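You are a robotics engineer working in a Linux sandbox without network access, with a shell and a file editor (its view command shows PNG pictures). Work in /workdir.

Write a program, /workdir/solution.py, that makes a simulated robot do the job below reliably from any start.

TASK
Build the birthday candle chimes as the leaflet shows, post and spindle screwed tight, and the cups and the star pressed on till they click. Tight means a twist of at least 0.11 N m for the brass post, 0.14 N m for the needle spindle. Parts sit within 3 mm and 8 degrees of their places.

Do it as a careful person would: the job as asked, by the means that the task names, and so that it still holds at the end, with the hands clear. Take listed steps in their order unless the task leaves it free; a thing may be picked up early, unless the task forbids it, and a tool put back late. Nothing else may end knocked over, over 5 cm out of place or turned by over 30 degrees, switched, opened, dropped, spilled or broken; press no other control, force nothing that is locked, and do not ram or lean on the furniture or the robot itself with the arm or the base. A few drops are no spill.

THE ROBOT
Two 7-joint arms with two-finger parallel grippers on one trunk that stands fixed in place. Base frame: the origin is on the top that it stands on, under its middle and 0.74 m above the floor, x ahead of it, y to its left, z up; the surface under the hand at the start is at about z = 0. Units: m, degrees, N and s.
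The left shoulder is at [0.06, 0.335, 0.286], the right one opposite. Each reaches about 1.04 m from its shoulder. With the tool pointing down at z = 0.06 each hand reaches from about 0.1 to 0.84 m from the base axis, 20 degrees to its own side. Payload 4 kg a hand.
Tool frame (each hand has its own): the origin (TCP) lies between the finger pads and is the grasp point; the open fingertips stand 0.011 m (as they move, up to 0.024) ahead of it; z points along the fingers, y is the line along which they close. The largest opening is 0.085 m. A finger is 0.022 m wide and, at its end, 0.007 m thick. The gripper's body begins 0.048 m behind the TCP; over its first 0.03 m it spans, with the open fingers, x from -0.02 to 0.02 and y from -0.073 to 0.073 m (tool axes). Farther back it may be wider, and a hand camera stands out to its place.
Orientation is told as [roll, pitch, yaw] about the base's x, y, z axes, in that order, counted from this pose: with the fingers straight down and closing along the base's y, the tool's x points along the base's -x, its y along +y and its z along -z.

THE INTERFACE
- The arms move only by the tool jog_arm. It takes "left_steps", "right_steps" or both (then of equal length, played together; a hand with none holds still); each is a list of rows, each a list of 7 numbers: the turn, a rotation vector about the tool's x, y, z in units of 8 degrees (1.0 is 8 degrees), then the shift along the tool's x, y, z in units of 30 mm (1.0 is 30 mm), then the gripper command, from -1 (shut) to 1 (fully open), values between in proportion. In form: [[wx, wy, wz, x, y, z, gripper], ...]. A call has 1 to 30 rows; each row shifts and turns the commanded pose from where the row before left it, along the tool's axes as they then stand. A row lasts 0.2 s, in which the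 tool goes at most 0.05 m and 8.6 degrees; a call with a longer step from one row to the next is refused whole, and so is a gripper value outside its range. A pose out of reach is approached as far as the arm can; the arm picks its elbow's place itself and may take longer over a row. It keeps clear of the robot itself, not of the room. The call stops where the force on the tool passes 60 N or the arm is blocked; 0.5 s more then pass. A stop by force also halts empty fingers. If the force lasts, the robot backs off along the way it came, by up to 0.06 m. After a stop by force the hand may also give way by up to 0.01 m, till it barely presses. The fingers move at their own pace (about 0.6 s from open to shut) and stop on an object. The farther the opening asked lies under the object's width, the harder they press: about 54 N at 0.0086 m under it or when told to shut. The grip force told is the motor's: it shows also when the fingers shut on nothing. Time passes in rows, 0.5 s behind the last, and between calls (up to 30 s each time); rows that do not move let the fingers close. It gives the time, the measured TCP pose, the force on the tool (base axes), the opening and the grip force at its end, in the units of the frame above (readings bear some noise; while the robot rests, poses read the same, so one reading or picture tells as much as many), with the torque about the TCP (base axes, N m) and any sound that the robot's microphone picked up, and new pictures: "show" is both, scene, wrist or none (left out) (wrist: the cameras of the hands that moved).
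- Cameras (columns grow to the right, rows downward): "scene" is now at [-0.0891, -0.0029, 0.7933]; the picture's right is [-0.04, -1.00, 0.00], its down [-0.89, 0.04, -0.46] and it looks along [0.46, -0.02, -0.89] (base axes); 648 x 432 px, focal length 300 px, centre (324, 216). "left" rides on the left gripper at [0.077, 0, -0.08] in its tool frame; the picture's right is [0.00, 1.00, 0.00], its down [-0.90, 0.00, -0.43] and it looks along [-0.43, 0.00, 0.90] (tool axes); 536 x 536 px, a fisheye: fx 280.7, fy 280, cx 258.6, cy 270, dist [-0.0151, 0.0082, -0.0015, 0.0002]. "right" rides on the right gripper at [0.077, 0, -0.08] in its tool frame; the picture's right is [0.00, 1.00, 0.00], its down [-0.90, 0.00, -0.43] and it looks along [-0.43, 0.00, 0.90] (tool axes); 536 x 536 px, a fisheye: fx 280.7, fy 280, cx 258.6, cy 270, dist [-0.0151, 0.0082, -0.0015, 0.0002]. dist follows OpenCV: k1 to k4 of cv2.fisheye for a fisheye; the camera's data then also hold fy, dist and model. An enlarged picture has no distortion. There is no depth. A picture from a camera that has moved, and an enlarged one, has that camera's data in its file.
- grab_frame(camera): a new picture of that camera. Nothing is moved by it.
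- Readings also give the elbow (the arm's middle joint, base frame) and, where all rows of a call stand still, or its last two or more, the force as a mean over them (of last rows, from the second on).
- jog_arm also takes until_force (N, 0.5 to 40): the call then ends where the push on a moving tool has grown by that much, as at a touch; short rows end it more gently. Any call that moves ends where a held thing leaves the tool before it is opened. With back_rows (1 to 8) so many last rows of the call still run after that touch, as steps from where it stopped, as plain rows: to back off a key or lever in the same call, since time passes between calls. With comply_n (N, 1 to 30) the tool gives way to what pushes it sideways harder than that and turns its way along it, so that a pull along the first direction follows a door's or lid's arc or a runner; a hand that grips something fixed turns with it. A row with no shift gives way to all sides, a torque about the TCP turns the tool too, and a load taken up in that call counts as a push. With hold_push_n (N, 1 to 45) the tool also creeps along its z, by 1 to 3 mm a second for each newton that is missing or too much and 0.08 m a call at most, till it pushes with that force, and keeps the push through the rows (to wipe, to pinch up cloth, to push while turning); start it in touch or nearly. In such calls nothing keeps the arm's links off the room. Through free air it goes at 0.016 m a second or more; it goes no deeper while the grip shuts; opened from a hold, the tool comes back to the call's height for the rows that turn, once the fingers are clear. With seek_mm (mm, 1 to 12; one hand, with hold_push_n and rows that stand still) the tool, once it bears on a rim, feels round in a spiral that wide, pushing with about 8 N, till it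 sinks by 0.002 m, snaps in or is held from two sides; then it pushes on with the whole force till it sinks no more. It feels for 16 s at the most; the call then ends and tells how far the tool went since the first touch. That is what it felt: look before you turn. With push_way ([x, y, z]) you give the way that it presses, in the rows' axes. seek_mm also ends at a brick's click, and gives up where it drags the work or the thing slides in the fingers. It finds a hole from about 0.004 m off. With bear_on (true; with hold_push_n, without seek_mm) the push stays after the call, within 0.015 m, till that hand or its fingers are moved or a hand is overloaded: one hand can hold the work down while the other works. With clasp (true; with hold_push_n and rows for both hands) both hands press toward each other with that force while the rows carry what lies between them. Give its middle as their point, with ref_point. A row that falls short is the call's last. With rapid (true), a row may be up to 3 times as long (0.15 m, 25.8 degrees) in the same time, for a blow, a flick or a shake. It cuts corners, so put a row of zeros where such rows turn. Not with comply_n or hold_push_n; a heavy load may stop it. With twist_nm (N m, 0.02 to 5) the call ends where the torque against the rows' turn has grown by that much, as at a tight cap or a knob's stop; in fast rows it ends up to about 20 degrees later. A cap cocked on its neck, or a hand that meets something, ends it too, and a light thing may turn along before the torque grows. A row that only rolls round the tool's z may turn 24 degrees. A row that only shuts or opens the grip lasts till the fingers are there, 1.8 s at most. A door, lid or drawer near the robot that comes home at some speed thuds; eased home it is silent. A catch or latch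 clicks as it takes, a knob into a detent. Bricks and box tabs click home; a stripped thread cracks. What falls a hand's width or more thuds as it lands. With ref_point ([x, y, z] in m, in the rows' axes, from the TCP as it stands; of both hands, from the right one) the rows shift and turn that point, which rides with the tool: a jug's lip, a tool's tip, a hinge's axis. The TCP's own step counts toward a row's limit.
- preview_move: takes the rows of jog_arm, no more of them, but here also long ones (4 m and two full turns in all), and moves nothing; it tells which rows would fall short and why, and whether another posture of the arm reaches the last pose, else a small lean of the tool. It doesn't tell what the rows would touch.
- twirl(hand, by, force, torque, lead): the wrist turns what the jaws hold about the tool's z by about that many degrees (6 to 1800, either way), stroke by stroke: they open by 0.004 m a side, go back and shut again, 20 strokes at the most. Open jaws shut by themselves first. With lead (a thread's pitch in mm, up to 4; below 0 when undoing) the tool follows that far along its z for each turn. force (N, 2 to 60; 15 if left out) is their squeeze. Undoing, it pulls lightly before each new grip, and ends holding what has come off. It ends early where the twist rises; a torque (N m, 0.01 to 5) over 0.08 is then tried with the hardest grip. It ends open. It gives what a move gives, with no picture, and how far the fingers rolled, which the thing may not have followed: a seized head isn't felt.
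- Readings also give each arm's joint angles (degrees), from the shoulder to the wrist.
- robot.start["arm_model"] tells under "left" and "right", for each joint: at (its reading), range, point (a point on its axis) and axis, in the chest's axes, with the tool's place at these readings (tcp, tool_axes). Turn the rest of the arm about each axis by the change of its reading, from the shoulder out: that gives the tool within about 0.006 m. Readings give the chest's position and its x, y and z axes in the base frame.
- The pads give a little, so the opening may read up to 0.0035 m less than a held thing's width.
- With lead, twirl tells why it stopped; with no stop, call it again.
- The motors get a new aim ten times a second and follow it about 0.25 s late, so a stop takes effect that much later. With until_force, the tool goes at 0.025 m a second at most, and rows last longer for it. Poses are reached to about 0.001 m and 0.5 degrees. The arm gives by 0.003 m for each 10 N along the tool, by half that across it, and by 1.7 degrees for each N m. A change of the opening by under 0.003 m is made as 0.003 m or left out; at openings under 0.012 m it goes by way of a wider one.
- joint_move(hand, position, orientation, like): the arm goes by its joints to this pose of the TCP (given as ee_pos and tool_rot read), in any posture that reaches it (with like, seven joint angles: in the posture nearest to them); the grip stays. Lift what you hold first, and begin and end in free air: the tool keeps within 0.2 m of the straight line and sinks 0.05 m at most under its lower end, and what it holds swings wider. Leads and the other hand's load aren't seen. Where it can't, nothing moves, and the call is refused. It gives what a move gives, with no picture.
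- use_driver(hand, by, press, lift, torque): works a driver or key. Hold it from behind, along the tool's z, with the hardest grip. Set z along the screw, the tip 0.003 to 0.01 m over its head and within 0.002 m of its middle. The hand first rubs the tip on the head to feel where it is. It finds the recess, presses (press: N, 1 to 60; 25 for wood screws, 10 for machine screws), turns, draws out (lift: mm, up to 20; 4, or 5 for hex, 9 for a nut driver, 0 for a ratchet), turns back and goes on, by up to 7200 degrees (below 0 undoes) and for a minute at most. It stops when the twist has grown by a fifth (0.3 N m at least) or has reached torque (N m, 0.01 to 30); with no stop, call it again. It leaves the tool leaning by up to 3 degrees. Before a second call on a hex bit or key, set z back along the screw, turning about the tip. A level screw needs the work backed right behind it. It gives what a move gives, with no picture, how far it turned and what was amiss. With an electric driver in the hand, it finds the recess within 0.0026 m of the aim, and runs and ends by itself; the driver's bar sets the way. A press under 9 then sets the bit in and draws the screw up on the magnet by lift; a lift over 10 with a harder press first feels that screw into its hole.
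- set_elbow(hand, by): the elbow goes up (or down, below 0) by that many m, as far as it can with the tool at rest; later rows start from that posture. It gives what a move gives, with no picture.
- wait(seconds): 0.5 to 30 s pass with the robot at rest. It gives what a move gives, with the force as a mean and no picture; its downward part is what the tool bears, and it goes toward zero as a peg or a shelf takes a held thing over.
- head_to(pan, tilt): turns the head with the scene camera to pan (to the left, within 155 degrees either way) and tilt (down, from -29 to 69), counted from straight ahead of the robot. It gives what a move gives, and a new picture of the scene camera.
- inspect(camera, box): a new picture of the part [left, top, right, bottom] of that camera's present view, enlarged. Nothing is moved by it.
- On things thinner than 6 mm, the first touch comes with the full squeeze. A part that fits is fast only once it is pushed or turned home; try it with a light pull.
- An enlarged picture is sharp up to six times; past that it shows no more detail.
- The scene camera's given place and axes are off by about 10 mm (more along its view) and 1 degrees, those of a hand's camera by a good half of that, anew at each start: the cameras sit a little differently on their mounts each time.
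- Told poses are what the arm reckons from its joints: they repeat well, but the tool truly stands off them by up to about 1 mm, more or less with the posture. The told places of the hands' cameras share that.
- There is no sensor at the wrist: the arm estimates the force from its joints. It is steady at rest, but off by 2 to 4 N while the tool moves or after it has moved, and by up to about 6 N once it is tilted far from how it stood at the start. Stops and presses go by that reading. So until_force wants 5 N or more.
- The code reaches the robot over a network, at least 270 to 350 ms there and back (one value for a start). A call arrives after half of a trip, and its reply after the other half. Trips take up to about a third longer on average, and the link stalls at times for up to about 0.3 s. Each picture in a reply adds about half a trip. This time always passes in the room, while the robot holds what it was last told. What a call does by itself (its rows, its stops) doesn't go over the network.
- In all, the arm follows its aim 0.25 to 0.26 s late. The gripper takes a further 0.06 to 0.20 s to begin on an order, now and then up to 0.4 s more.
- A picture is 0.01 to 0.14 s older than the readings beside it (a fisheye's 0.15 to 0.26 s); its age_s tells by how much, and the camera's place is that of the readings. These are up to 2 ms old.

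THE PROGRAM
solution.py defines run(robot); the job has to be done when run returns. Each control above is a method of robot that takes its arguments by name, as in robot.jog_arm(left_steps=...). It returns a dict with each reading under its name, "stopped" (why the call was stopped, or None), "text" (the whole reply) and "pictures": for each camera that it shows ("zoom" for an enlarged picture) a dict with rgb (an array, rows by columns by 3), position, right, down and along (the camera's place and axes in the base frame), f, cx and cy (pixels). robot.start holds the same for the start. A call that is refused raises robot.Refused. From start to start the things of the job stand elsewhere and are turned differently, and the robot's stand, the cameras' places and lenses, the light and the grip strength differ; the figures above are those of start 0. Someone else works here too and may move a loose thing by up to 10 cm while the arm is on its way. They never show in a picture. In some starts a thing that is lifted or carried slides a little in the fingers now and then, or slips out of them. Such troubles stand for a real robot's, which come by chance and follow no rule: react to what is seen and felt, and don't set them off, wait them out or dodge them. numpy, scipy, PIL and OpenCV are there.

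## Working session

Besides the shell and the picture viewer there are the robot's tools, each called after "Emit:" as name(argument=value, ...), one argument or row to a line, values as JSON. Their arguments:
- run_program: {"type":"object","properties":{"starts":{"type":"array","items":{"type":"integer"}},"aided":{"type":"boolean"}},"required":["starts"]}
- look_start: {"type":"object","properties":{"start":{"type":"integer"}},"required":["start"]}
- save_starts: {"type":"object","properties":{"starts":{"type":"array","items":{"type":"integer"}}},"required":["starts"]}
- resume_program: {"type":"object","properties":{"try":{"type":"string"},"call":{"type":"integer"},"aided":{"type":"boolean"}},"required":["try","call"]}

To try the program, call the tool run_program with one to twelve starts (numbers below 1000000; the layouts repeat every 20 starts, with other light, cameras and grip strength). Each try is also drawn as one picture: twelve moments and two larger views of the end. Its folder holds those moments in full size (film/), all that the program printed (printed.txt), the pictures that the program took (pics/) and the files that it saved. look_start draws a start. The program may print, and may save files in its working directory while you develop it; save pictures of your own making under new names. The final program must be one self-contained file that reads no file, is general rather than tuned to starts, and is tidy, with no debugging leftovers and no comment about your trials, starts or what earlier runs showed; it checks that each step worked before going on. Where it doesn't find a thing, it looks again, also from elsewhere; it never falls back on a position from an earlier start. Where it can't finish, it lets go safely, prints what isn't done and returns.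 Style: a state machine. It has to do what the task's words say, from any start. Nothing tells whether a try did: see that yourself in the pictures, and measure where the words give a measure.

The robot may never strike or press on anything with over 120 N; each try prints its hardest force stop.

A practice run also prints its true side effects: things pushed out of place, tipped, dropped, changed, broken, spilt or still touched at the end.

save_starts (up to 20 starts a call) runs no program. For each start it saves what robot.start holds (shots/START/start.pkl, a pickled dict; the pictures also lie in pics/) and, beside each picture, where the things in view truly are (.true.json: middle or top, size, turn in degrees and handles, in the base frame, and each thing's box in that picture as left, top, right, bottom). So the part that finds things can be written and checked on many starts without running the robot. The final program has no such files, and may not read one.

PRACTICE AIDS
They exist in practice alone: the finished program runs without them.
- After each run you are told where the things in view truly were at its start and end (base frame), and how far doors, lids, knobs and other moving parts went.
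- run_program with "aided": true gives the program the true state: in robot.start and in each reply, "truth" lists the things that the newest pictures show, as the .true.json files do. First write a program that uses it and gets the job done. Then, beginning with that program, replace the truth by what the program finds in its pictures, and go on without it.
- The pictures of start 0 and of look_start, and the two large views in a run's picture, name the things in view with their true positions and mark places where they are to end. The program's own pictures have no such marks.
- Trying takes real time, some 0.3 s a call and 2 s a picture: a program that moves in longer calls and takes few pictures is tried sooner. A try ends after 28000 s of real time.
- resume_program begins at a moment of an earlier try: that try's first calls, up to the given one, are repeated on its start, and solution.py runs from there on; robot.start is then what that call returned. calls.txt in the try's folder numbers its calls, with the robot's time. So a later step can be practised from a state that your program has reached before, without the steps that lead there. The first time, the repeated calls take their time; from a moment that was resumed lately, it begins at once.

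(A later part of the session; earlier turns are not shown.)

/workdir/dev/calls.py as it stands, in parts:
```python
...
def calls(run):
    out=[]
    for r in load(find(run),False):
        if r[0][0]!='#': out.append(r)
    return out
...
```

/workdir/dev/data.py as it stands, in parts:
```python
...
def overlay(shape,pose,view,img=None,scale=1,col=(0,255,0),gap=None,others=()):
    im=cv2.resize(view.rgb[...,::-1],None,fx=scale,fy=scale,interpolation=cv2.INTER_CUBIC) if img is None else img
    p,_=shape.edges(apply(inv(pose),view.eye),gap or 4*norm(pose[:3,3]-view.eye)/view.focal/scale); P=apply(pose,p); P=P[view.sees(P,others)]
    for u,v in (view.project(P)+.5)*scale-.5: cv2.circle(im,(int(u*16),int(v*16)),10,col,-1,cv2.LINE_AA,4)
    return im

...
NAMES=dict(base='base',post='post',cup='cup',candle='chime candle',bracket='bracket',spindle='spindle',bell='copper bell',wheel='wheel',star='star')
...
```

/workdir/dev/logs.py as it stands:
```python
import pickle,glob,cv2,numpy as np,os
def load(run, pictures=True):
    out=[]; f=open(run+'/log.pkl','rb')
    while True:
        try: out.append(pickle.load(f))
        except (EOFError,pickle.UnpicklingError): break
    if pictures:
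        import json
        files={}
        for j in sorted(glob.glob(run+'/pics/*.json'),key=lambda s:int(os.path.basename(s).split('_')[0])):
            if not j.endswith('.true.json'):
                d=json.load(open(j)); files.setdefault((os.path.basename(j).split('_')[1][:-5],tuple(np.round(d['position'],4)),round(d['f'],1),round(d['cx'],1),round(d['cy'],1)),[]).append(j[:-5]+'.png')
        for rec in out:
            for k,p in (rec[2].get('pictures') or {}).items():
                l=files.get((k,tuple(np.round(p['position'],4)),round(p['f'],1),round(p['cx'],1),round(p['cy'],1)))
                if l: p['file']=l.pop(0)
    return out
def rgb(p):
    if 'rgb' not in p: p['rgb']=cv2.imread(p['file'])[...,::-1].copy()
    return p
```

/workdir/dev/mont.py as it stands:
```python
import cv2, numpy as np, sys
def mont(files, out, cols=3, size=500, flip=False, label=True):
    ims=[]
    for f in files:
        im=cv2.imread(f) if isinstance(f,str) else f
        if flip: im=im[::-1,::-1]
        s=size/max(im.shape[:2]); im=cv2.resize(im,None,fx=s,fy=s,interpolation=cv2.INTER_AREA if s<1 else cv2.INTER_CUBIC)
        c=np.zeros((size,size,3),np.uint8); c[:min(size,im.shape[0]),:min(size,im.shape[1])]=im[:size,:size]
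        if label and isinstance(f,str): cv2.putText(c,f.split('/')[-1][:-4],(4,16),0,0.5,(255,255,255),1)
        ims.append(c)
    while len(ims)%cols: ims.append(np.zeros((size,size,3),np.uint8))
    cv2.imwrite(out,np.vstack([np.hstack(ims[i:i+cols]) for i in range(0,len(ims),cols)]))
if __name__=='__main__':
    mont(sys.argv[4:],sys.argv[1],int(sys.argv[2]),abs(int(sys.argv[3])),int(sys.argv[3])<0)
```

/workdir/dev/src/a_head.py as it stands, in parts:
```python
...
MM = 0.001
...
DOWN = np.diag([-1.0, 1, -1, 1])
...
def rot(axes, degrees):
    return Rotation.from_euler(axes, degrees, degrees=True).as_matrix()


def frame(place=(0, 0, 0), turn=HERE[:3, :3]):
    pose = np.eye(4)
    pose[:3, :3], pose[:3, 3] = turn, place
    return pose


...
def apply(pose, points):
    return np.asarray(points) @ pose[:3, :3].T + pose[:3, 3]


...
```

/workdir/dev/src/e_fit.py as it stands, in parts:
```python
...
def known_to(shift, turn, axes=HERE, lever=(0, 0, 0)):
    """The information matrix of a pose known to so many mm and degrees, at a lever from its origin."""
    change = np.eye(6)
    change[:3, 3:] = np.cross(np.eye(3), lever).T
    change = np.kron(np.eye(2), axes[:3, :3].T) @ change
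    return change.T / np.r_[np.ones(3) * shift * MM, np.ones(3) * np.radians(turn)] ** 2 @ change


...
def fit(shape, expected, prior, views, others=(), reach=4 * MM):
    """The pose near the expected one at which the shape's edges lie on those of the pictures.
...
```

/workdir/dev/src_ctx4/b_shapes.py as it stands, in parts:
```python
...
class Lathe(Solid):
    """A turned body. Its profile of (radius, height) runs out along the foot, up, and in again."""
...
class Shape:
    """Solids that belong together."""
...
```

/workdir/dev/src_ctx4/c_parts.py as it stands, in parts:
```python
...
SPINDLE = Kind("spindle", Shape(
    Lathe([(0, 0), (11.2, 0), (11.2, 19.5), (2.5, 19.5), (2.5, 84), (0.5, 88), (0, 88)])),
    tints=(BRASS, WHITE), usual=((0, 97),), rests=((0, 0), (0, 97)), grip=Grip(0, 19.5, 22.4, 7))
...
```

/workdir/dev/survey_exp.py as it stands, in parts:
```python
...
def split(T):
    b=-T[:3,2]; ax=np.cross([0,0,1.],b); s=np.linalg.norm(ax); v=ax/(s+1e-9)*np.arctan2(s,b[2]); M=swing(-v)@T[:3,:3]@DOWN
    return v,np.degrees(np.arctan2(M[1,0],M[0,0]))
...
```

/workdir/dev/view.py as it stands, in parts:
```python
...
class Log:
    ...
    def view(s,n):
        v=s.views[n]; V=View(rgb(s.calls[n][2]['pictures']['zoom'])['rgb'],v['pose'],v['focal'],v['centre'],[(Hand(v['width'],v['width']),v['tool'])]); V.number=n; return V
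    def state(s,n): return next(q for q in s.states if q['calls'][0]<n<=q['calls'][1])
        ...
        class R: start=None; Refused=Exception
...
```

View /tmp/o.png

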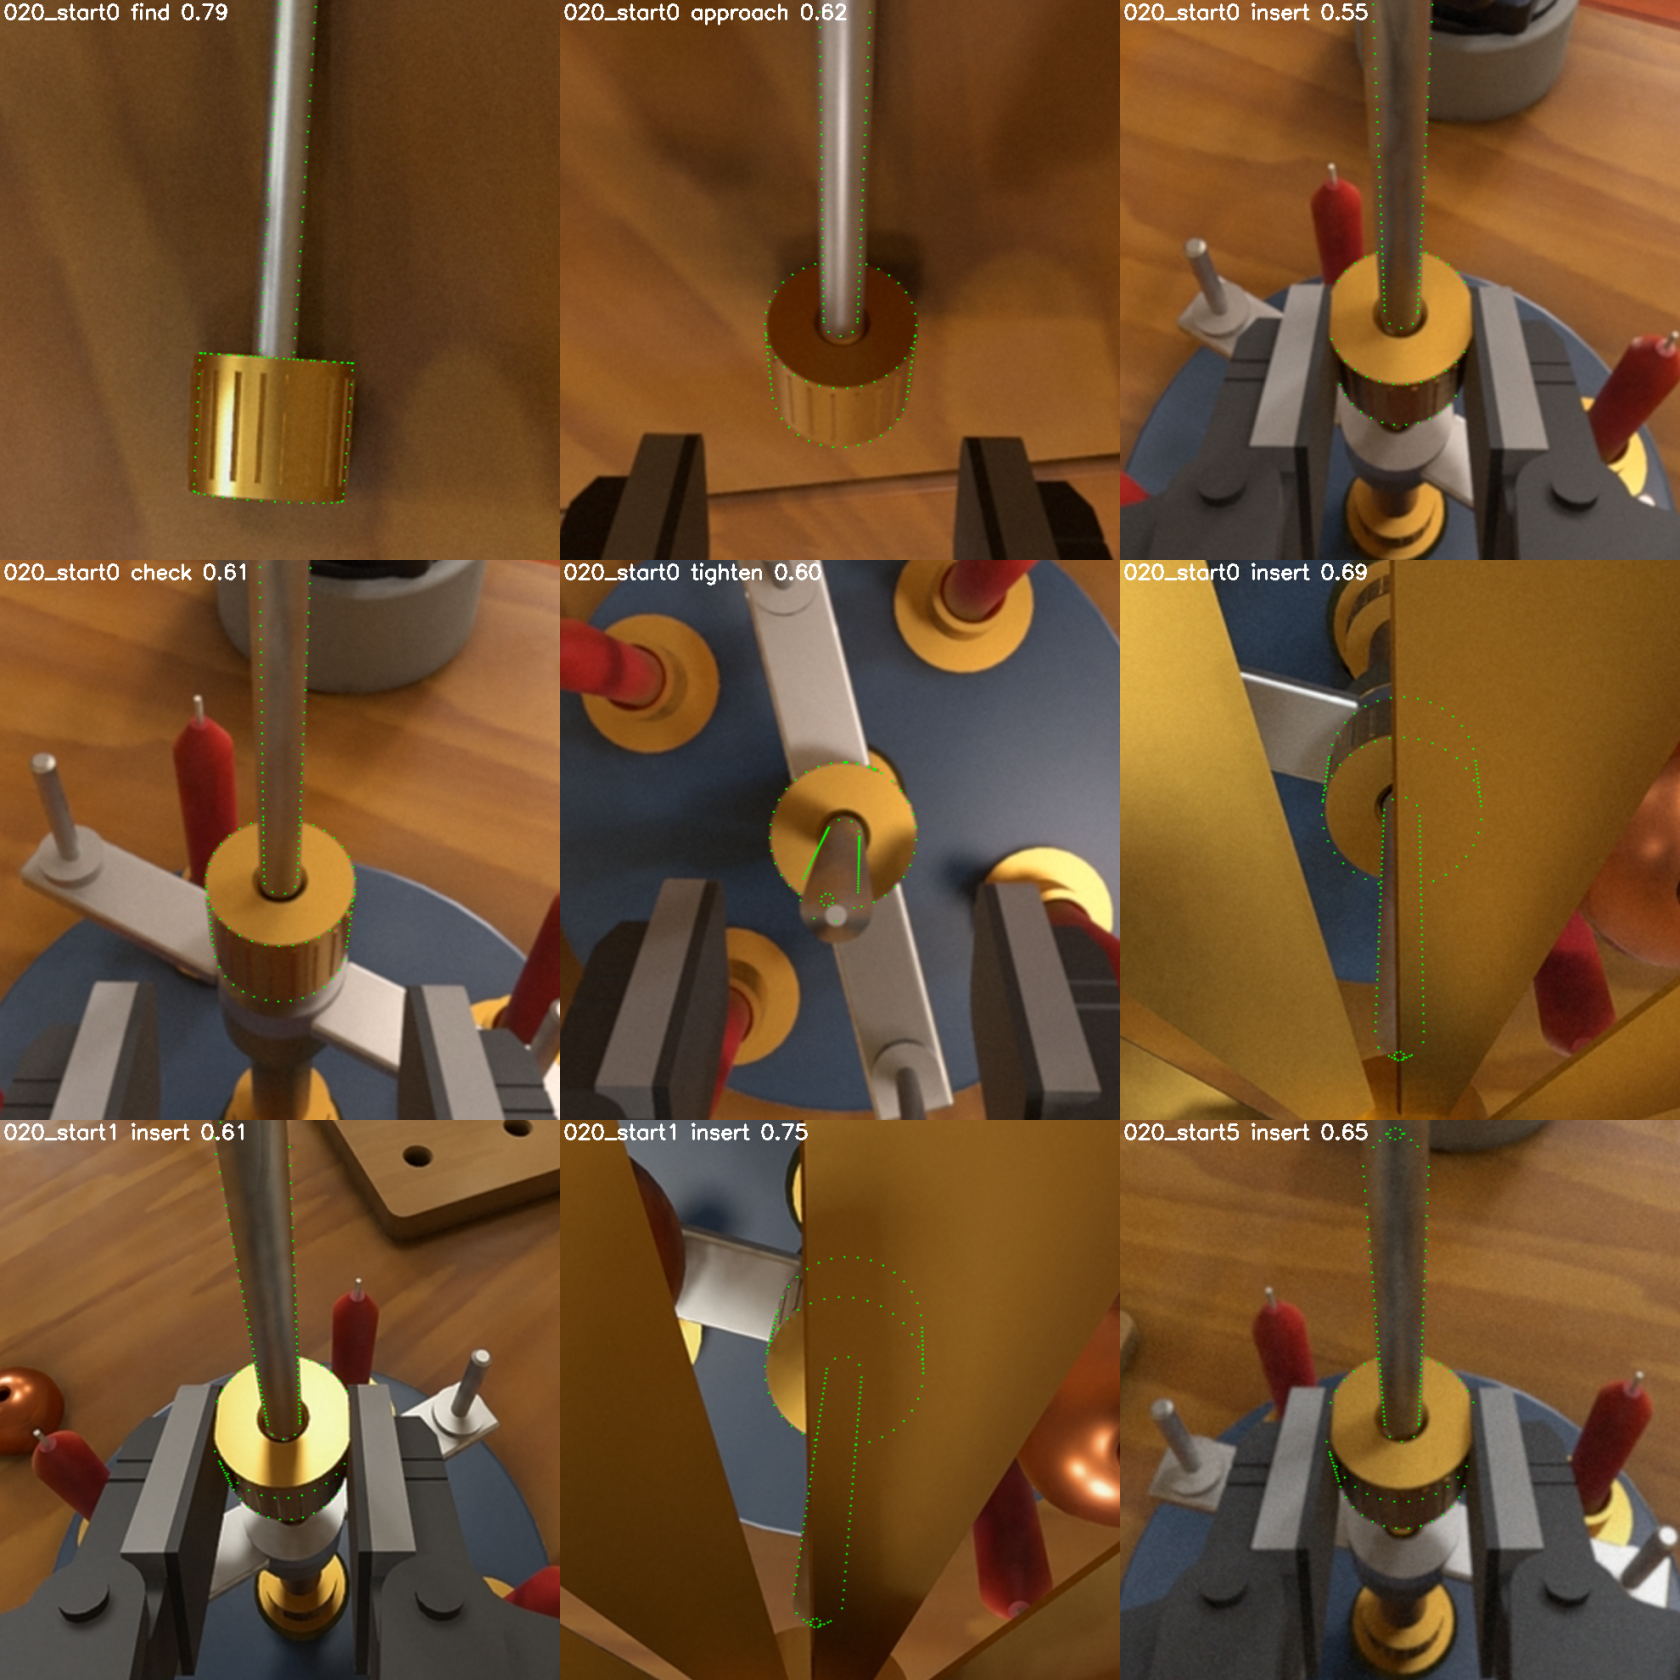

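```bash
cd /workdir; python3 dev/calls.py 020_start0 463 536 | grep -v -e inspect -e preview | cut -c1-175 | sed -n '4,10p;44,70p'; cat > /tmp/s.py <<'E'
exec(open('/workdir/dev/view.py').read().split("if __name__")[0])
cases=[]
for run in ('020_start0','020_start1','020_start5','020_start6','020_start7'):
    L=Log(run)
    for q in L.states:
        F=[f for f in q['fits'] if f[0]=='spindle']
        if F and q['name'] in('find','approach','check'):
            f=F[-2] if q['name']=='find' else F[-1]; cases.append((q['name'],f[2],L.view(f[4][-1])))
print([c[0][:2] for c in cases])
for rn,r,h in [(2.5,11.2,19.5),(2.75,11.2,19.5),(3,11.2,19.5),(3.2,11.2,19.5),(3,11,19.5),(3,11.4,19.5),(3,11.2,20),(3,11.2,19)]:
    sh=Shape(Lathe([(0,0),(r,0),(r,h),(rn,h),(rn,84),(0.5,88),(0,88)]))
    sc=[fit(sh,p,known_to([1,1,0.2],1.5),[v],[],1.5*MM).score for _,p,v in cases]; print(rn,r,h,np.round(sc,2),'%.3f'%np.mean(sc))
E
python3 /tmp/s.py
```

```text
469 jog_arm l 11r d=[0.0 0.0 0.0] w=[0.0 0.0 -248.8] g20.0  t895 p=[214.5 49.0 178.8] r=[0.1 -0.1 -105.9] F=[2.1 1.2 1.8] Tz=-0.03 w20.0/0
470 jog_arm l 1r d=[0.7 -0.1 0.2] w=[0.1 0.1 -0.0] g20.0  t896 p=[214.5 49.9 178.7] r=[0.1 -0.1 -106.2] F=[2.0 0.4 2.0] Tz=-0.02 w20.0/0
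471 jog_arm l 1r d=[0.0 0.0 0.0] w=[0.0 0.0 0.0] g0.0  t897 p=[214.5 49.7 178.8] r=[0.0 0.3 -106.2] F=[0.0 -0.8 2.5] Tz=-0.02 w6.0/52
472 jog_arm l 13r d=[0.0 0.0 1.0] w=[0.0 0.0 280.0] g0.0  t902 p=[214.9 49.7 178.1] r=[0.1 0.1 -26.1] F=[1.8 0.9 0.8] Tz=-0.12 w6.0/52
473 jog_arm l 1r d=[0.0 0.0 0.0] w=[0.0 0.0 0.0] g20.0  t903 p=[214.8 49.7 178.1] r=[0.1 0.1 -26.0] F=[-0.1 0.6 0.6] Tz=-0.13 w20.0/0
474 jog_arm l 10r d=[0.0 0.0 0.0] w=[0.0 0.0 -220.3] g20.0  t907 p=[214.4 49.8 178.3] r=[0.1 -0.3 -165.6] F=[2.2 -0.8 -0.5] Tz=-0.03 w20.0/0
475 jog_arm l 1r d=[0.2 0.1 0.3] w=[0.1 0.3 -0.0] g20.0  t908 p=[214.3 49.5 178.2] r=[-0.3 0.4 -165.9] F=[1.8 -0.6 -0.7] Tz=-0.1 w20.0/0
509 jog_arm l 12r d=[0.0 0.0 0.0] w=[0.0 0.0 -280.0] g20.0  t1000 p=[214.3 50.3 173.6] r=[0.2 0.1 -174.0] F=[2.5 0.5 0.3] Tz=-0.03 w20.0/0
510 jog_arm l 1r d=[0.3 0.6 -0.2] w=[0.2 -0.1 0.0] g20.0  t1001 p=[214.4 50.5 173.3] r=[0.1 0.0 -174.3] F=[1.7 0.2 0.4] Tz=-0.01 w20.0/0
511 jog_arm l 1r d=[0.0 0.0 0.0] w=[0.0 0.0 0.0] g0.0  t1002 p=[214.7 52.0 173.2] r=[-0.3 -0.1 -174.2] F=[-1.0 7.5 1.6] Tz=-0.04 w6.0/52
512 jog_arm l 13r d=[0.0 0.0 1.0] w=[0.0 0.0 280.0] g0.0  t1007 p=[216.0 51.2 173.7] r=[0.0 0.0 -93.8] F=[0.2 7.0 6.2] Tz=-0.12 w6.0/52
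513 jog_arm l 1r d=[0.0 0.0 0.0] w=[0.0 0.0 0.0] g20.0  t1009 p=[216.3 51.3 173.8] r=[-0.1 -0.2 -94.1] F=[1.2 1.5 2.3] Tz=-0.05 w20.0/0
514 jog_arm l 12r d=[0.0 0.0 0.0] w=[0.0 0.0 -279.9] g20.0  t1014 p=[213.9 49.3 173.0] r=[-0.1 0.0 -173.9] F=[1.0 2.4 1.7] Tz=-0.04 w20.0/0
515 jog_arm l 1r d=[0.8 -0.3 -0.2] w=[-0.1 0.0 0.0] g20.0  t1015 p=[215.5 49.8 173.1] r=[-0.2 -0.1 -174.1] F=[1.0 1.2 1.6] Tz=-0.04 w20.0/0
516 jog_arm l 1r d=[0.0 0.0 0.0] w=[0.0 0.0 0.0] g0.0  t1016 p=[215.2 51.7 172.5] r=[-0.3 -0.2 -174.0] F=[1.3 5.7 1.9] Tz=0.02 w6.0/52
517 jog_arm l 13r d=[0.0 0.0 1.0] w=[0.0 0.0 280.0] g0.0  t1021 p=[216.1 51.3 173.1] r=[-0.1 -0.1 -94.1] F=[-0.7 2.4 5.8] Tz=-0.04 w6.0/52
518 jog_arm l 1r d=[0.0 0.0 0.0] w=[0.0 0.0 0.0] g20.0  t1023 p=[216.2 51.3 173.1] r=[-0.2 -0.1 -94.1] F=[0.8 -1.2 1.3] Tz=-0.13 w20.0/0
519 jog_arm l 4r d=[0.0 0.0 -60.0] w=[-0.0 0.0 -0.0] g20.0  t1024 p=[215.5 50.3 232.0] r=[-0.1 -0.1 -94.1] F=[4.0 0.2 0.6] Tz=-0.28 w20.0/0
520 jog_arm l 1r d=[0.0 0.0 0.0] w=[0.0 0.0 0.0] g31.4  t1026 p=[215.6 50.1 231.6] r=[-0.2 -0.1 -94.1] F=[4.0 0.2 0.6] Tz=-0.27 w32.0/0
522 jog_arm l 27r d=[-26.5 30.1 46.5] w=[17.5 3.1 -159.1] g31.4  t1033 p=[223.9 71.9 174.9] r=[0.1 24.9 64.9] F=[1.1 0.9 1.3] Tz=-0.03 w32.0/0
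524 jog_arm l 14r d=[-2.3 -1.3 34.0] w=[0.2 0.1 -0.1] g31.4 {until_force: 8} t1038 p=[220.7 59.5 142.7] r=[0.1 24.9 65.4] F=[1.8 1.0 1.1] Tz=-0.05 w32.0/0
525 jog_arm l 1r d=[-0.1 1.0 -0.6] w=[-0.0 0.1 0.3] g31.4  t1039 p=[219.7 60.8 142.6] r=[0.0 24.9 64.9] F=[1.0 1.4 1.3] Tz=0.05 w32.0/0
526 jog_arm l 1r d=[0.7 -0.9 -0.3] w=[-1.2 0.1 2.6] g31.4  t1040 p=[220.3 59.9 144.0] r=[-0.1 25.3 62.1] F=[1.7 0.6 -0.7] Tz=-0.13 w32.0/0
527 jog_arm l 1r d=[-0.4 -0.4 0.7] w=[-1.4 -0.3 2.7] g31.4  t1041 p=[220.9 59.5 143.1] r=[0.1 24.8 59.2] F=[1.0 -0.2 1.5] Tz=-0.02 w32.0/0
528 jog_arm l 1r d=[-0.1 -0.2 -0.1] w=[-1.2 0.2 2.8] g31.4  t1042 p=[221.4 60.0 143.1] r=[-0.2 25.2 55.6] F=[2.2 0.4 2.0] Tz=-0.17 w32.0/0
529 jog_arm l 1r d=[0.0 0.0 0.0] w=[0.0 0.0 0.0] g13.4  t1044 p=[221.1 60.2 143.0] r=[-0.1 25.2 55.6] F=[0.6 1.2 2.6] Tz=-0.18 w22.0/41
530 jog_arm l 1r d=[0.6 -0.9 0.1] w=[-1.2 -0.2 2.3] g13.4  t1045 p=[221.4 59.8 143.1] r=[0.1 24.8 53.4] F=[1.0 3.4 1.1] Tz=0.11 w22.0/41
531 jog_arm l 1r d=[0.4 -0.9 0.1] w=[-1.3 0.2 3.0] g13.4  t1046 p=[221.9 59.5 143.3] r=[0.0 25.0 50.4] F=[1.7 3.7 3.8] Tz=-0.03 w22.0/41
532 jog_arm l 1r d=[0.4 -0.8 0.3] w=[-1.4 -0.0 3.0] g13.4  t1047 p=[221.9 58.8 143.1] r=[0.1 25.1 47.1] F=[1.6 2.9 3.1] Tz=-0.11 w21.6/41
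533 jog_arm l 1r d=[-0.0 -0.8 -0.1] w=[-1.2 -0.1 2.8] g13.4  t1048 p=[222.2 57.9 143.0] r=[0.1 25.0 43.8] F=[-2.8 4.5 2.1] Tz=0.13 w21.6/42
534 jog_arm l 1r d=[-0.4 -0.4 -0.4] w=[-1.1 -0.0 2.5] g13.4  t1049 p=[222.4 57.7 143.0] r=[0.0 25.0 41.5] F=[-2.2 3.0 2.8] Tz=0.18 w21.6/41
535 jog_arm l 1r d=[0.0 0.0 0.0] w=[0.0 0.0 0.0] g30.6  t1051 p=[223.4 56.2 143.3] r=[-0.4 24.7 40.8] F=[1.0 0.8 0.9] Tz=0.0 w30.8/0
536 jog_arm l 3r d=[0.0 -0.0 -35.0] w=[-0.0 -0.0 0.0] g30.6  t1052 p=[235.0 66.3 175.1] r=[-0.4 24.6 40.8] F=[1.4 1.9 2.6] Tz=-0.08 w30.8/0
['fi', 'ap', 'ch', 'fi', 'ap', 'ch', 'fi', 'fi', 'ap', 'ch', 'fi', 'fi', 'fi', 'fi']
2.5 11.2 19.5 [0.69 0.55 0.6  0.62 0.75 0.57 0.63 0.61 0.53 0.56 0.71 0.55 0.57 0.55] 0.607
2.75 11.2 19.5 [0.52 0.7  0.64 0.57 0.63 0.67 0.59 0.5  0.59 0.65 0.69 0.53 0.57 0.46] 0.593
3 11.2 19.5 [0.48 0.65 0.8  0.52 0.65 0.77 0.57 0.41 0.51 0.73 0.63 0.47 0.49 0.46] 0.582
3.2 11.2 19.5 [0.48 0.62 0.69 0.49 0.63 0.63 0.53 0.42 0.45 0.6  0.56 0.41 0.45 0.43] 0.528
3 11 19.5 [0.49 0.63 0.78 0.49 0.64 0.75 0.57 0.48 0.52 0.7  0.63 0.49 0.47 0.51] 0.584
3 11.4 19.5 [0.47 0.65 0.76 0.51 0.61 0.74 0.55 0.45 0.45 0.71 0.61 0.45 0.47 0.48] 0.565
3 11.2 20 [0.5  0.64 0.79 0.48 0.64 0.74 0.56 0.46 0.49 0.72 0.61 0.45 0.46 0.5 ] 0.575
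3 11.2 19 [0.49 0.65 0.8  0.55 0.66 0.79 0.56 0.5  0.53 0.74 0.65 0.48 0.51 0.47] 0.598
```

```bash
cd /workdir; grep -h spindle layouts.txt | awk '{print $6,$7,$8}' | sort | uniq -c; cat > /tmp/s.py <<'E'
exec(open('/workdir/dev/view.py').read().split("if __name__")[0])
ims=[]
for run in ('020_start6','020_start7'):
    L=Log(run)
    q=[q for q in L.states if q['name']=='find'][-1]; F=q['fits'][-3:]
    for f in F[:2]:
        v=L.view(f[4][-1]); im=overlay(SPINDLE.shape,f[2],v,scale=2,gap=0.003); cv2.putText(im,f"{run} {f[3]:.2f} z{apply(f[2],SPINDLE.shape.middle)[2]*1e3:.0f}",(4,32),0,1.2,(255,255,255),2); ims.append(im)
mont(ims,'/tmp/o.png',2,800)
E
python3 /tmp/s.py
```

```text
     20 [0.022, 0.022, 0.088]
```

View /tmp/o.png

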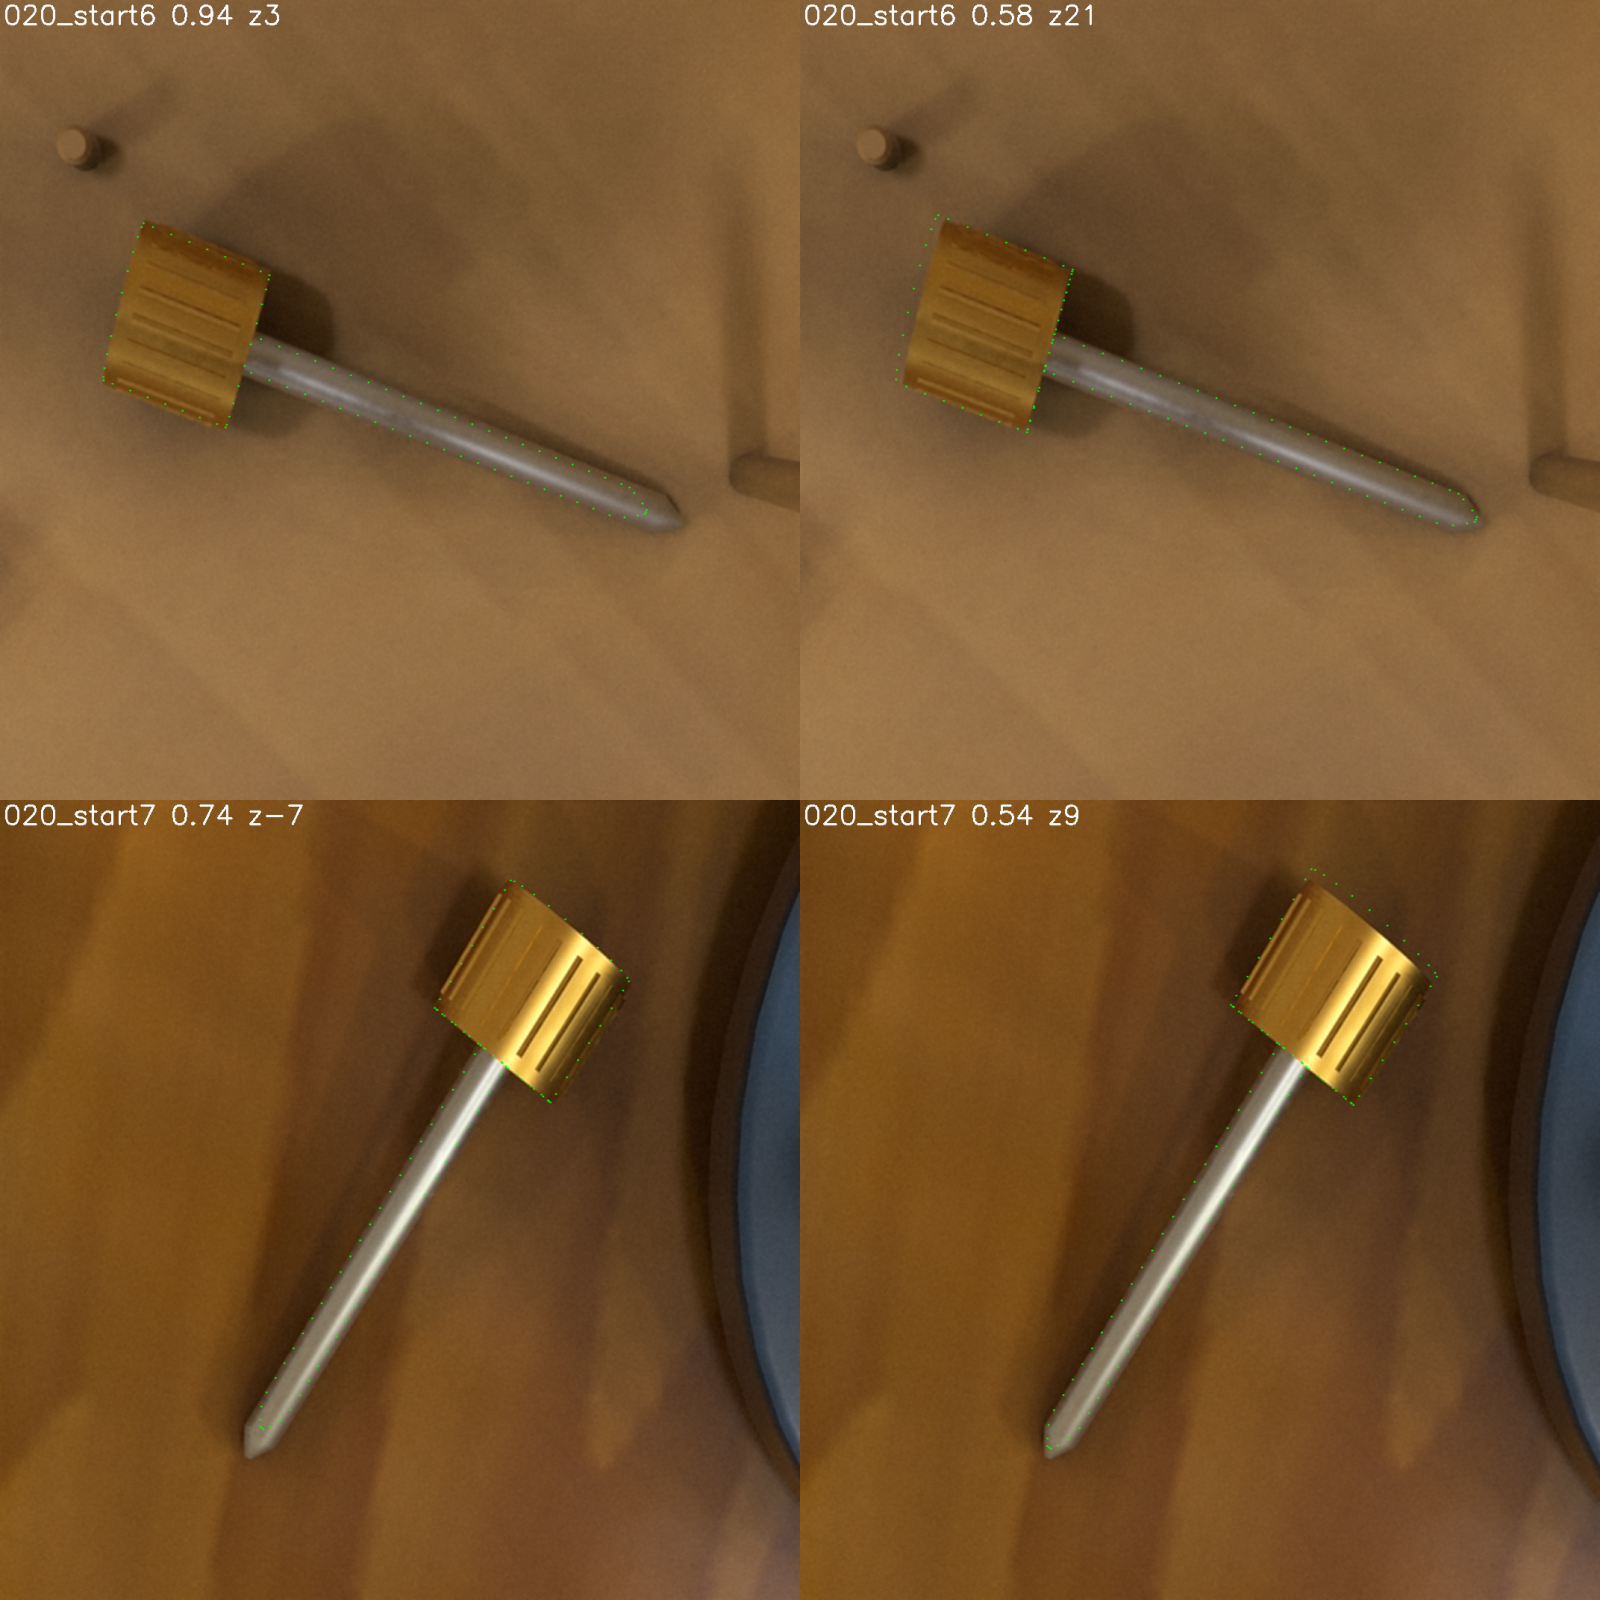

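```bash
cd /workdir; cat > /tmp/s.py <<'E'
exec(open('/workdir/dev/view.py').read().split("if __name__")[0])
cases=[]
for run in ('020_start0','020_start1','020_start5','020_start6','020_start7'):
    L=Log(run)
    for q in L.states:
        F=[f for f in q['fits'] if f[0]=='spindle']
        if F and q['name'] in('find','approach','check'):
            f=F[-2] if q['name']=='find' else F[-1]; cases.append((q['name'],f[2],L.view(f[4][-1])))
print([c[0][:2] for c in cases])
for rn,r,h in [(2.5,11,18),(2.65,11,18),(2.8,11,18),(3,11,18),(2.8,11.2,18),(2.8,10.8,18),(2.8,11,17.5),(2.8,11,18.5)]:
    sh=Shape(Lathe([(0,0),(r,0),(r,h),(rn,h),(rn,83.5),(0.5,88),(0,88)]))
    sc=[fit(sh,p,known_to([1,1,0.2 if k!='check' else 1],1.5),[v],[],2*MM).score for k,p,v in cases]; print(rn,r,h,np.round(sc,2),'%.3f'%np.mean(sc))
E
python3 /tmp/s.py
```

```text
['fi', 'ap', 'ch', 'fi', 'ap', 'ch', 'fi', 'fi', 'ap', 'ch', 'fi', 'fi', 'fi', 'fi']
2.5 11 18 [0.74 0.52 0.6  0.71 0.78 0.59 0.56 0.65 0.57 0.59 0.75 0.58 0.63 0.62] 0.633
2.65 11 18 [0.61 0.63 0.63 0.73 0.71 0.69 0.54 0.59 0.62 0.58 0.74 0.56 0.65 0.54] 0.630
2.8 11 18 [0.61 0.66 0.69 0.66 0.59 0.76 0.53 0.61 0.61 0.67 0.71 0.54 0.6  0.54] 0.627
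3 11 18 [0.62 0.59 0.78 0.59 0.66 0.79 0.52 0.58 0.56 0.71 0.65 0.5  0.57 0.56] 0.621
2.8 11.2 18 [0.63 0.7  0.67 0.63 0.65 0.73 0.53 0.6  0.63 0.66 0.72 0.52 0.63 0.34] 0.618
2.8 10.8 18 [0.62 0.57 0.68 0.63 0.55 0.76 0.52 0.62 0.58 0.64 0.71 0.53 0.59 0.58] 0.613
2.8 11 17.5 [0.46 0.64 0.66 0.47 0.6  0.73 0.54 0.51 0.61 0.67 0.69 0.52 0.5  0.45] 0.574
2.8 11 18.5 [0.57 0.68 0.69 0.64 0.6  0.76 0.54 0.6  0.59 0.68 0.72 0.54 0.54 0.56] 0.622
```

```bash
cd /workdir; cat > dev/jumps.py <<'E'
"""Changes of true places of things not being handled."""
exec(open('/workdir/dev/view.py').read().split("if __name__")[0])
for run in sys.argv[1:]:
  for d in sorted(glob.glob(f'/workdir/runs/{run}*')):
    L=Log(d.split('/')[-1]); seen={}
    for n,(name,args,r) in enumerate(L.calls):
        for t in r.get('truth') or []:
            c=np.array(t['centre']); old=seen.setdefault(t['name'],[])
            if not any(norm(c-o)<0.004 for o in old):
                old.append(c)
                try: q=L.state(n); part=q['snap']['part']; part=q['snap']['things'][part][0] if part is not None else ''
                except StopIteration: continue
                if q['name'] not in('calibrate','survey') and (not part or NAMES[{'candle':'candle'}.get(part,part)] not in t['name'] or q['name'] in('find','approach')): print(d[-11:],n,q['name'],part,'|',t['name'],c,'near',min(old[:-1],key=lambda o:norm(o-c),default=None))
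E
python3 dev/jumps.py 020 | head -40
```

```text
/020_start0 507 screw spindle | brass candle cup [0.264 0.087 0.03 ] near [0.264 0.084 0.033]
/020_start1 99 screw post | blue chime base [ 0.38  -0.154  0.019] near [ 0.384 -0.153  0.019]
/020_start1 488 screw spindle | red chime candle [ 0.328 -0.184  0.071] near [ 0.332 -0.185  0.071]
/020_start1 488 screw spindle | brass candle cup [ 0.411 -0.201  0.03 ] near [ 0.415 -0.201  0.031]
/020_start1 488 screw spindle | brass candle cup [ 0.328 -0.184  0.03 ] near [ 0.332 -0.185  0.031]
/020_start1 498 screw spindle | blue chime base [ 0.378 -0.15   0.019] near [ 0.38  -0.154  0.019]
/020_start1 498 screw spindle | red chime candle [ 0.411 -0.2    0.071] near [ 0.415 -0.201  0.071]
/020_start1 498 screw spindle | brass post [ 0.378 -0.15   0.075] near [ 0.38  -0.154  0.076]
/020_start5 432 pick bracket | brass vane wheel [ 0.388 -0.313  0.053] near [ 0.39  -0.309  0.053]
/020_start6 84 insert post | needle spindle [ 0.332 -0.327  0.02 ] near [ 0.336 -0.326  0.02 ]
```

```bash
cd /workdir; cat > dev/twists.py <<'E'
exec(open('/workdir/dev/view.py').read().split("if __name__")[0])
def pose(r,h): return frame(r[h+'_ee_pos'],rot('xyz',r[h+'_tool_rot']))@DOWN
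for run in sys.argv[1:]:
  for d in sorted(glob.glob(f'/workdir/runs/{run}*')):
    L=Log(d.split('/')[-1])
    for q in L.states:
        if q['name'] in('tighten','screw'):
            k,p=q['snap']['things'][q['snap']['part']][:2]; h=('left','right')[q['snap']['arm']]; out=[]
            for name,args,r in L.calls[q['calls'][0]+1:q['calls'][1]+1]:
                if name=='jog_arm' and h+'_steps' in args:
                    rows=args[h+'_steps']; t=(np.array(r[h+'_ft_torque'])+np.cross(np.array(r[h+'_ee_pos'])-p[:3,3],r[h+'_contact_force']))[2]; g=r[h+'_finger_force']>5
                    if q['name']=='screw' and len(rows)>10 and g: out.append(f'{t:.2f}')
                    if q['name']=='tighten' and len(rows)==1: out.append(('*' if g else '')+f'{t:.2f}')
            print(d[-7:],k[:4],q['name'][:2],' '.join(out))
E
python3 dev/twists.py 020; cat > /tmp/l.py <<'E'
import json,numpy as np
d=json.load(open('shots/2/pics/000_scene.json')); p=np.array(d['position']); R=np.c_[d['right'],d['down'],d['along']]
ray=lambda u,v:R@[(u-d['cx'])/d['f'],(v-d['cy'])/d['f'],1]
print([p+r*(-p[2]/r[2]) for r in (ray(144,133),ray(475,103))])
E
python3 /tmp/l.py
```

```text
_start0 post sc -0.01 0.03 0.01 0.18 0.04
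_start0 post ti 0.05 -0.02 0.01 0.01 *-0.00 *0.14 *0.18 *0.15 *0.33 *0.43 0.04
_start0 spin sc -0.12 -0.09 -0.02 -0.03 -0.00 0.02 -0.04 -0.06 -0.11 -0.04
_start0 spin ti -0.26 0.05 -0.14 -0.03 -0.19 *-0.18 *0.12 *-0.02 *-0.10 *0.17 *0.21 0.00
_start1 post sc 0.18 -0.04 0.06 0.01 -0.12
_start1 post ti 0.22 0.15 0.06 -0.12 *-0.13 *0.09 *0.13 *0.41 *0.42 0.02
_start1 spin sc 0.11 -0.19 0.07 0.14 0.15 -0.13 0.05 -0.06 0.21 0.19
_start1 spin ti -0.04 0.19 0.05 -0.08 0.08 *0.10 *0.20 *0.48 *0.43 0.18
_start3 post sc 0.08 0.09 -0.01 0.13 0.09
_start3 post ti 0.03 -0.06 -0.18 0.04 *-0.02 *0.25 *0.09 *0.17 *0.30 0.07
_start5 post sc 0.02 0.07 0.00 0.18 0.16
_start5 post ti 0.13 0.18 0.08 0.04 *0.04 *0.26 *0.24 *0.29 *0.50 *0.59 0.09
_start5 spin sc 0.25 0.34 0.12 -0.01 0.21 0.17 0.17 0.16 0.16 0.23
_start5 spin ti 0.07 0.14 0.13 0.29 0.28 *0.28 *0.50 *0.58 0.39
_start6 post sc -0.14 -0.07 -0.10 0.01 -0.07
_start6 post ti -0.11 0.08 -0.19 -0.19 *-0.20 *0.14 *0.28 -0.14
_start7 post sc 0.03 0.11 0.03 0.23 0.03
_start7 post ti 0.08 0.06 0.18 0.02 *0.09 *0.45 *0.57 0.28
_start8 post sc -0.06 -0.13 0.01 0.06 0.12
_start8 post ti -0.11 -0.12 -0.12 -0.10 *-0.15 *-0.04 *0.19 *0.00 *0.15 *0.12 -0.03
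[array([ 7.16728460e-01,  4.94002305e-01, -1.11022302e-16]), array([ 0.6688578 , -0.70201553,  0.        ])]
```

```bash
cd /workdir; cat > /tmp/s.py <<'E'
exec(open('/workdir/dev/data.py').read())
R=pickle.load(open('/workdir/dev/found.pkl','rb'))
for n in sorted(R):
    c=R[n][1]; f=c[c[:,2]<0.001]; m=f[abs(f[:,1])<0.42]; o=f[abs(f[:,1])>=0.42]
    print(n,len(c),'foot %.3f y %.2f..%.2f'%(m[:,0].min(),m[:,1].min(),m[:,1].max()), 'other',o.min(0)[:2] if len(o) else '',o.max(0)[:2] if len(o) else '')
mont([f'shots/{n}/pics/000_scene.png' for n in (1,4,9,12,15,18)],'/tmp/o.png',3,640)
im=cv2.imread('/tmp/o.png'); cv2.imwrite('/tmp/o.png',np.vstack([im[:427],im[640:1067]]))
E
python3 /tmp/s.py
```

```text
1 1900 foot 0.511 y -0.33..-0.02 other [0.505 0.541] [0.571 0.69 ]
2 2660 foot 0.461 y -0.35..0.08 other [0.461 0.604] [0.564 0.679]
3 2109 foot 0.501 y -0.16..0.27 other  
4 2033 foot 0.510 y -0.16..0.28 other  
5 2394 foot 0.461 y -0.21..0.27 other  
6 1900 foot 0.488 y -0.30..0.15 other [0.505 0.644] [0.538 0.684]
7 2052 foot 0.516 y -0.27..0.15 other [0.505 0.641] [0.538 0.682]
8 1216 foot 0.534 y -0.16..0.19 other  
9 1368 foot 0.524 y -0.05..0.26 other  
10 2584 foot 0.461 y -0.30..0.16 other [0.461 0.592] [0.568 0.69 ]
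11 2432 foot 0.506 y -0.23..0.22 other [0.503 0.644] [0.548 0.69 ]
12 2223 foot 0.509 y -0.20..0.26 other [0.503 0.644] [0.548 0.69 ]
13 1900 foot 0.506 y -0.27..0.15 other  
14 2071 foot 0.511 y -0.17..0.27 other  
15 2166 foot 0.504 y -0.24..0.23 other  
16 2033 foot 0.496 y -0.20..0.27 other  
17 2774 foot 0.508 y -0.33..0.09 other [0.505 0.54 ] [0.555 0.68 ]
18 1520 foot 0.531 y -0.03..0.39 other  
```

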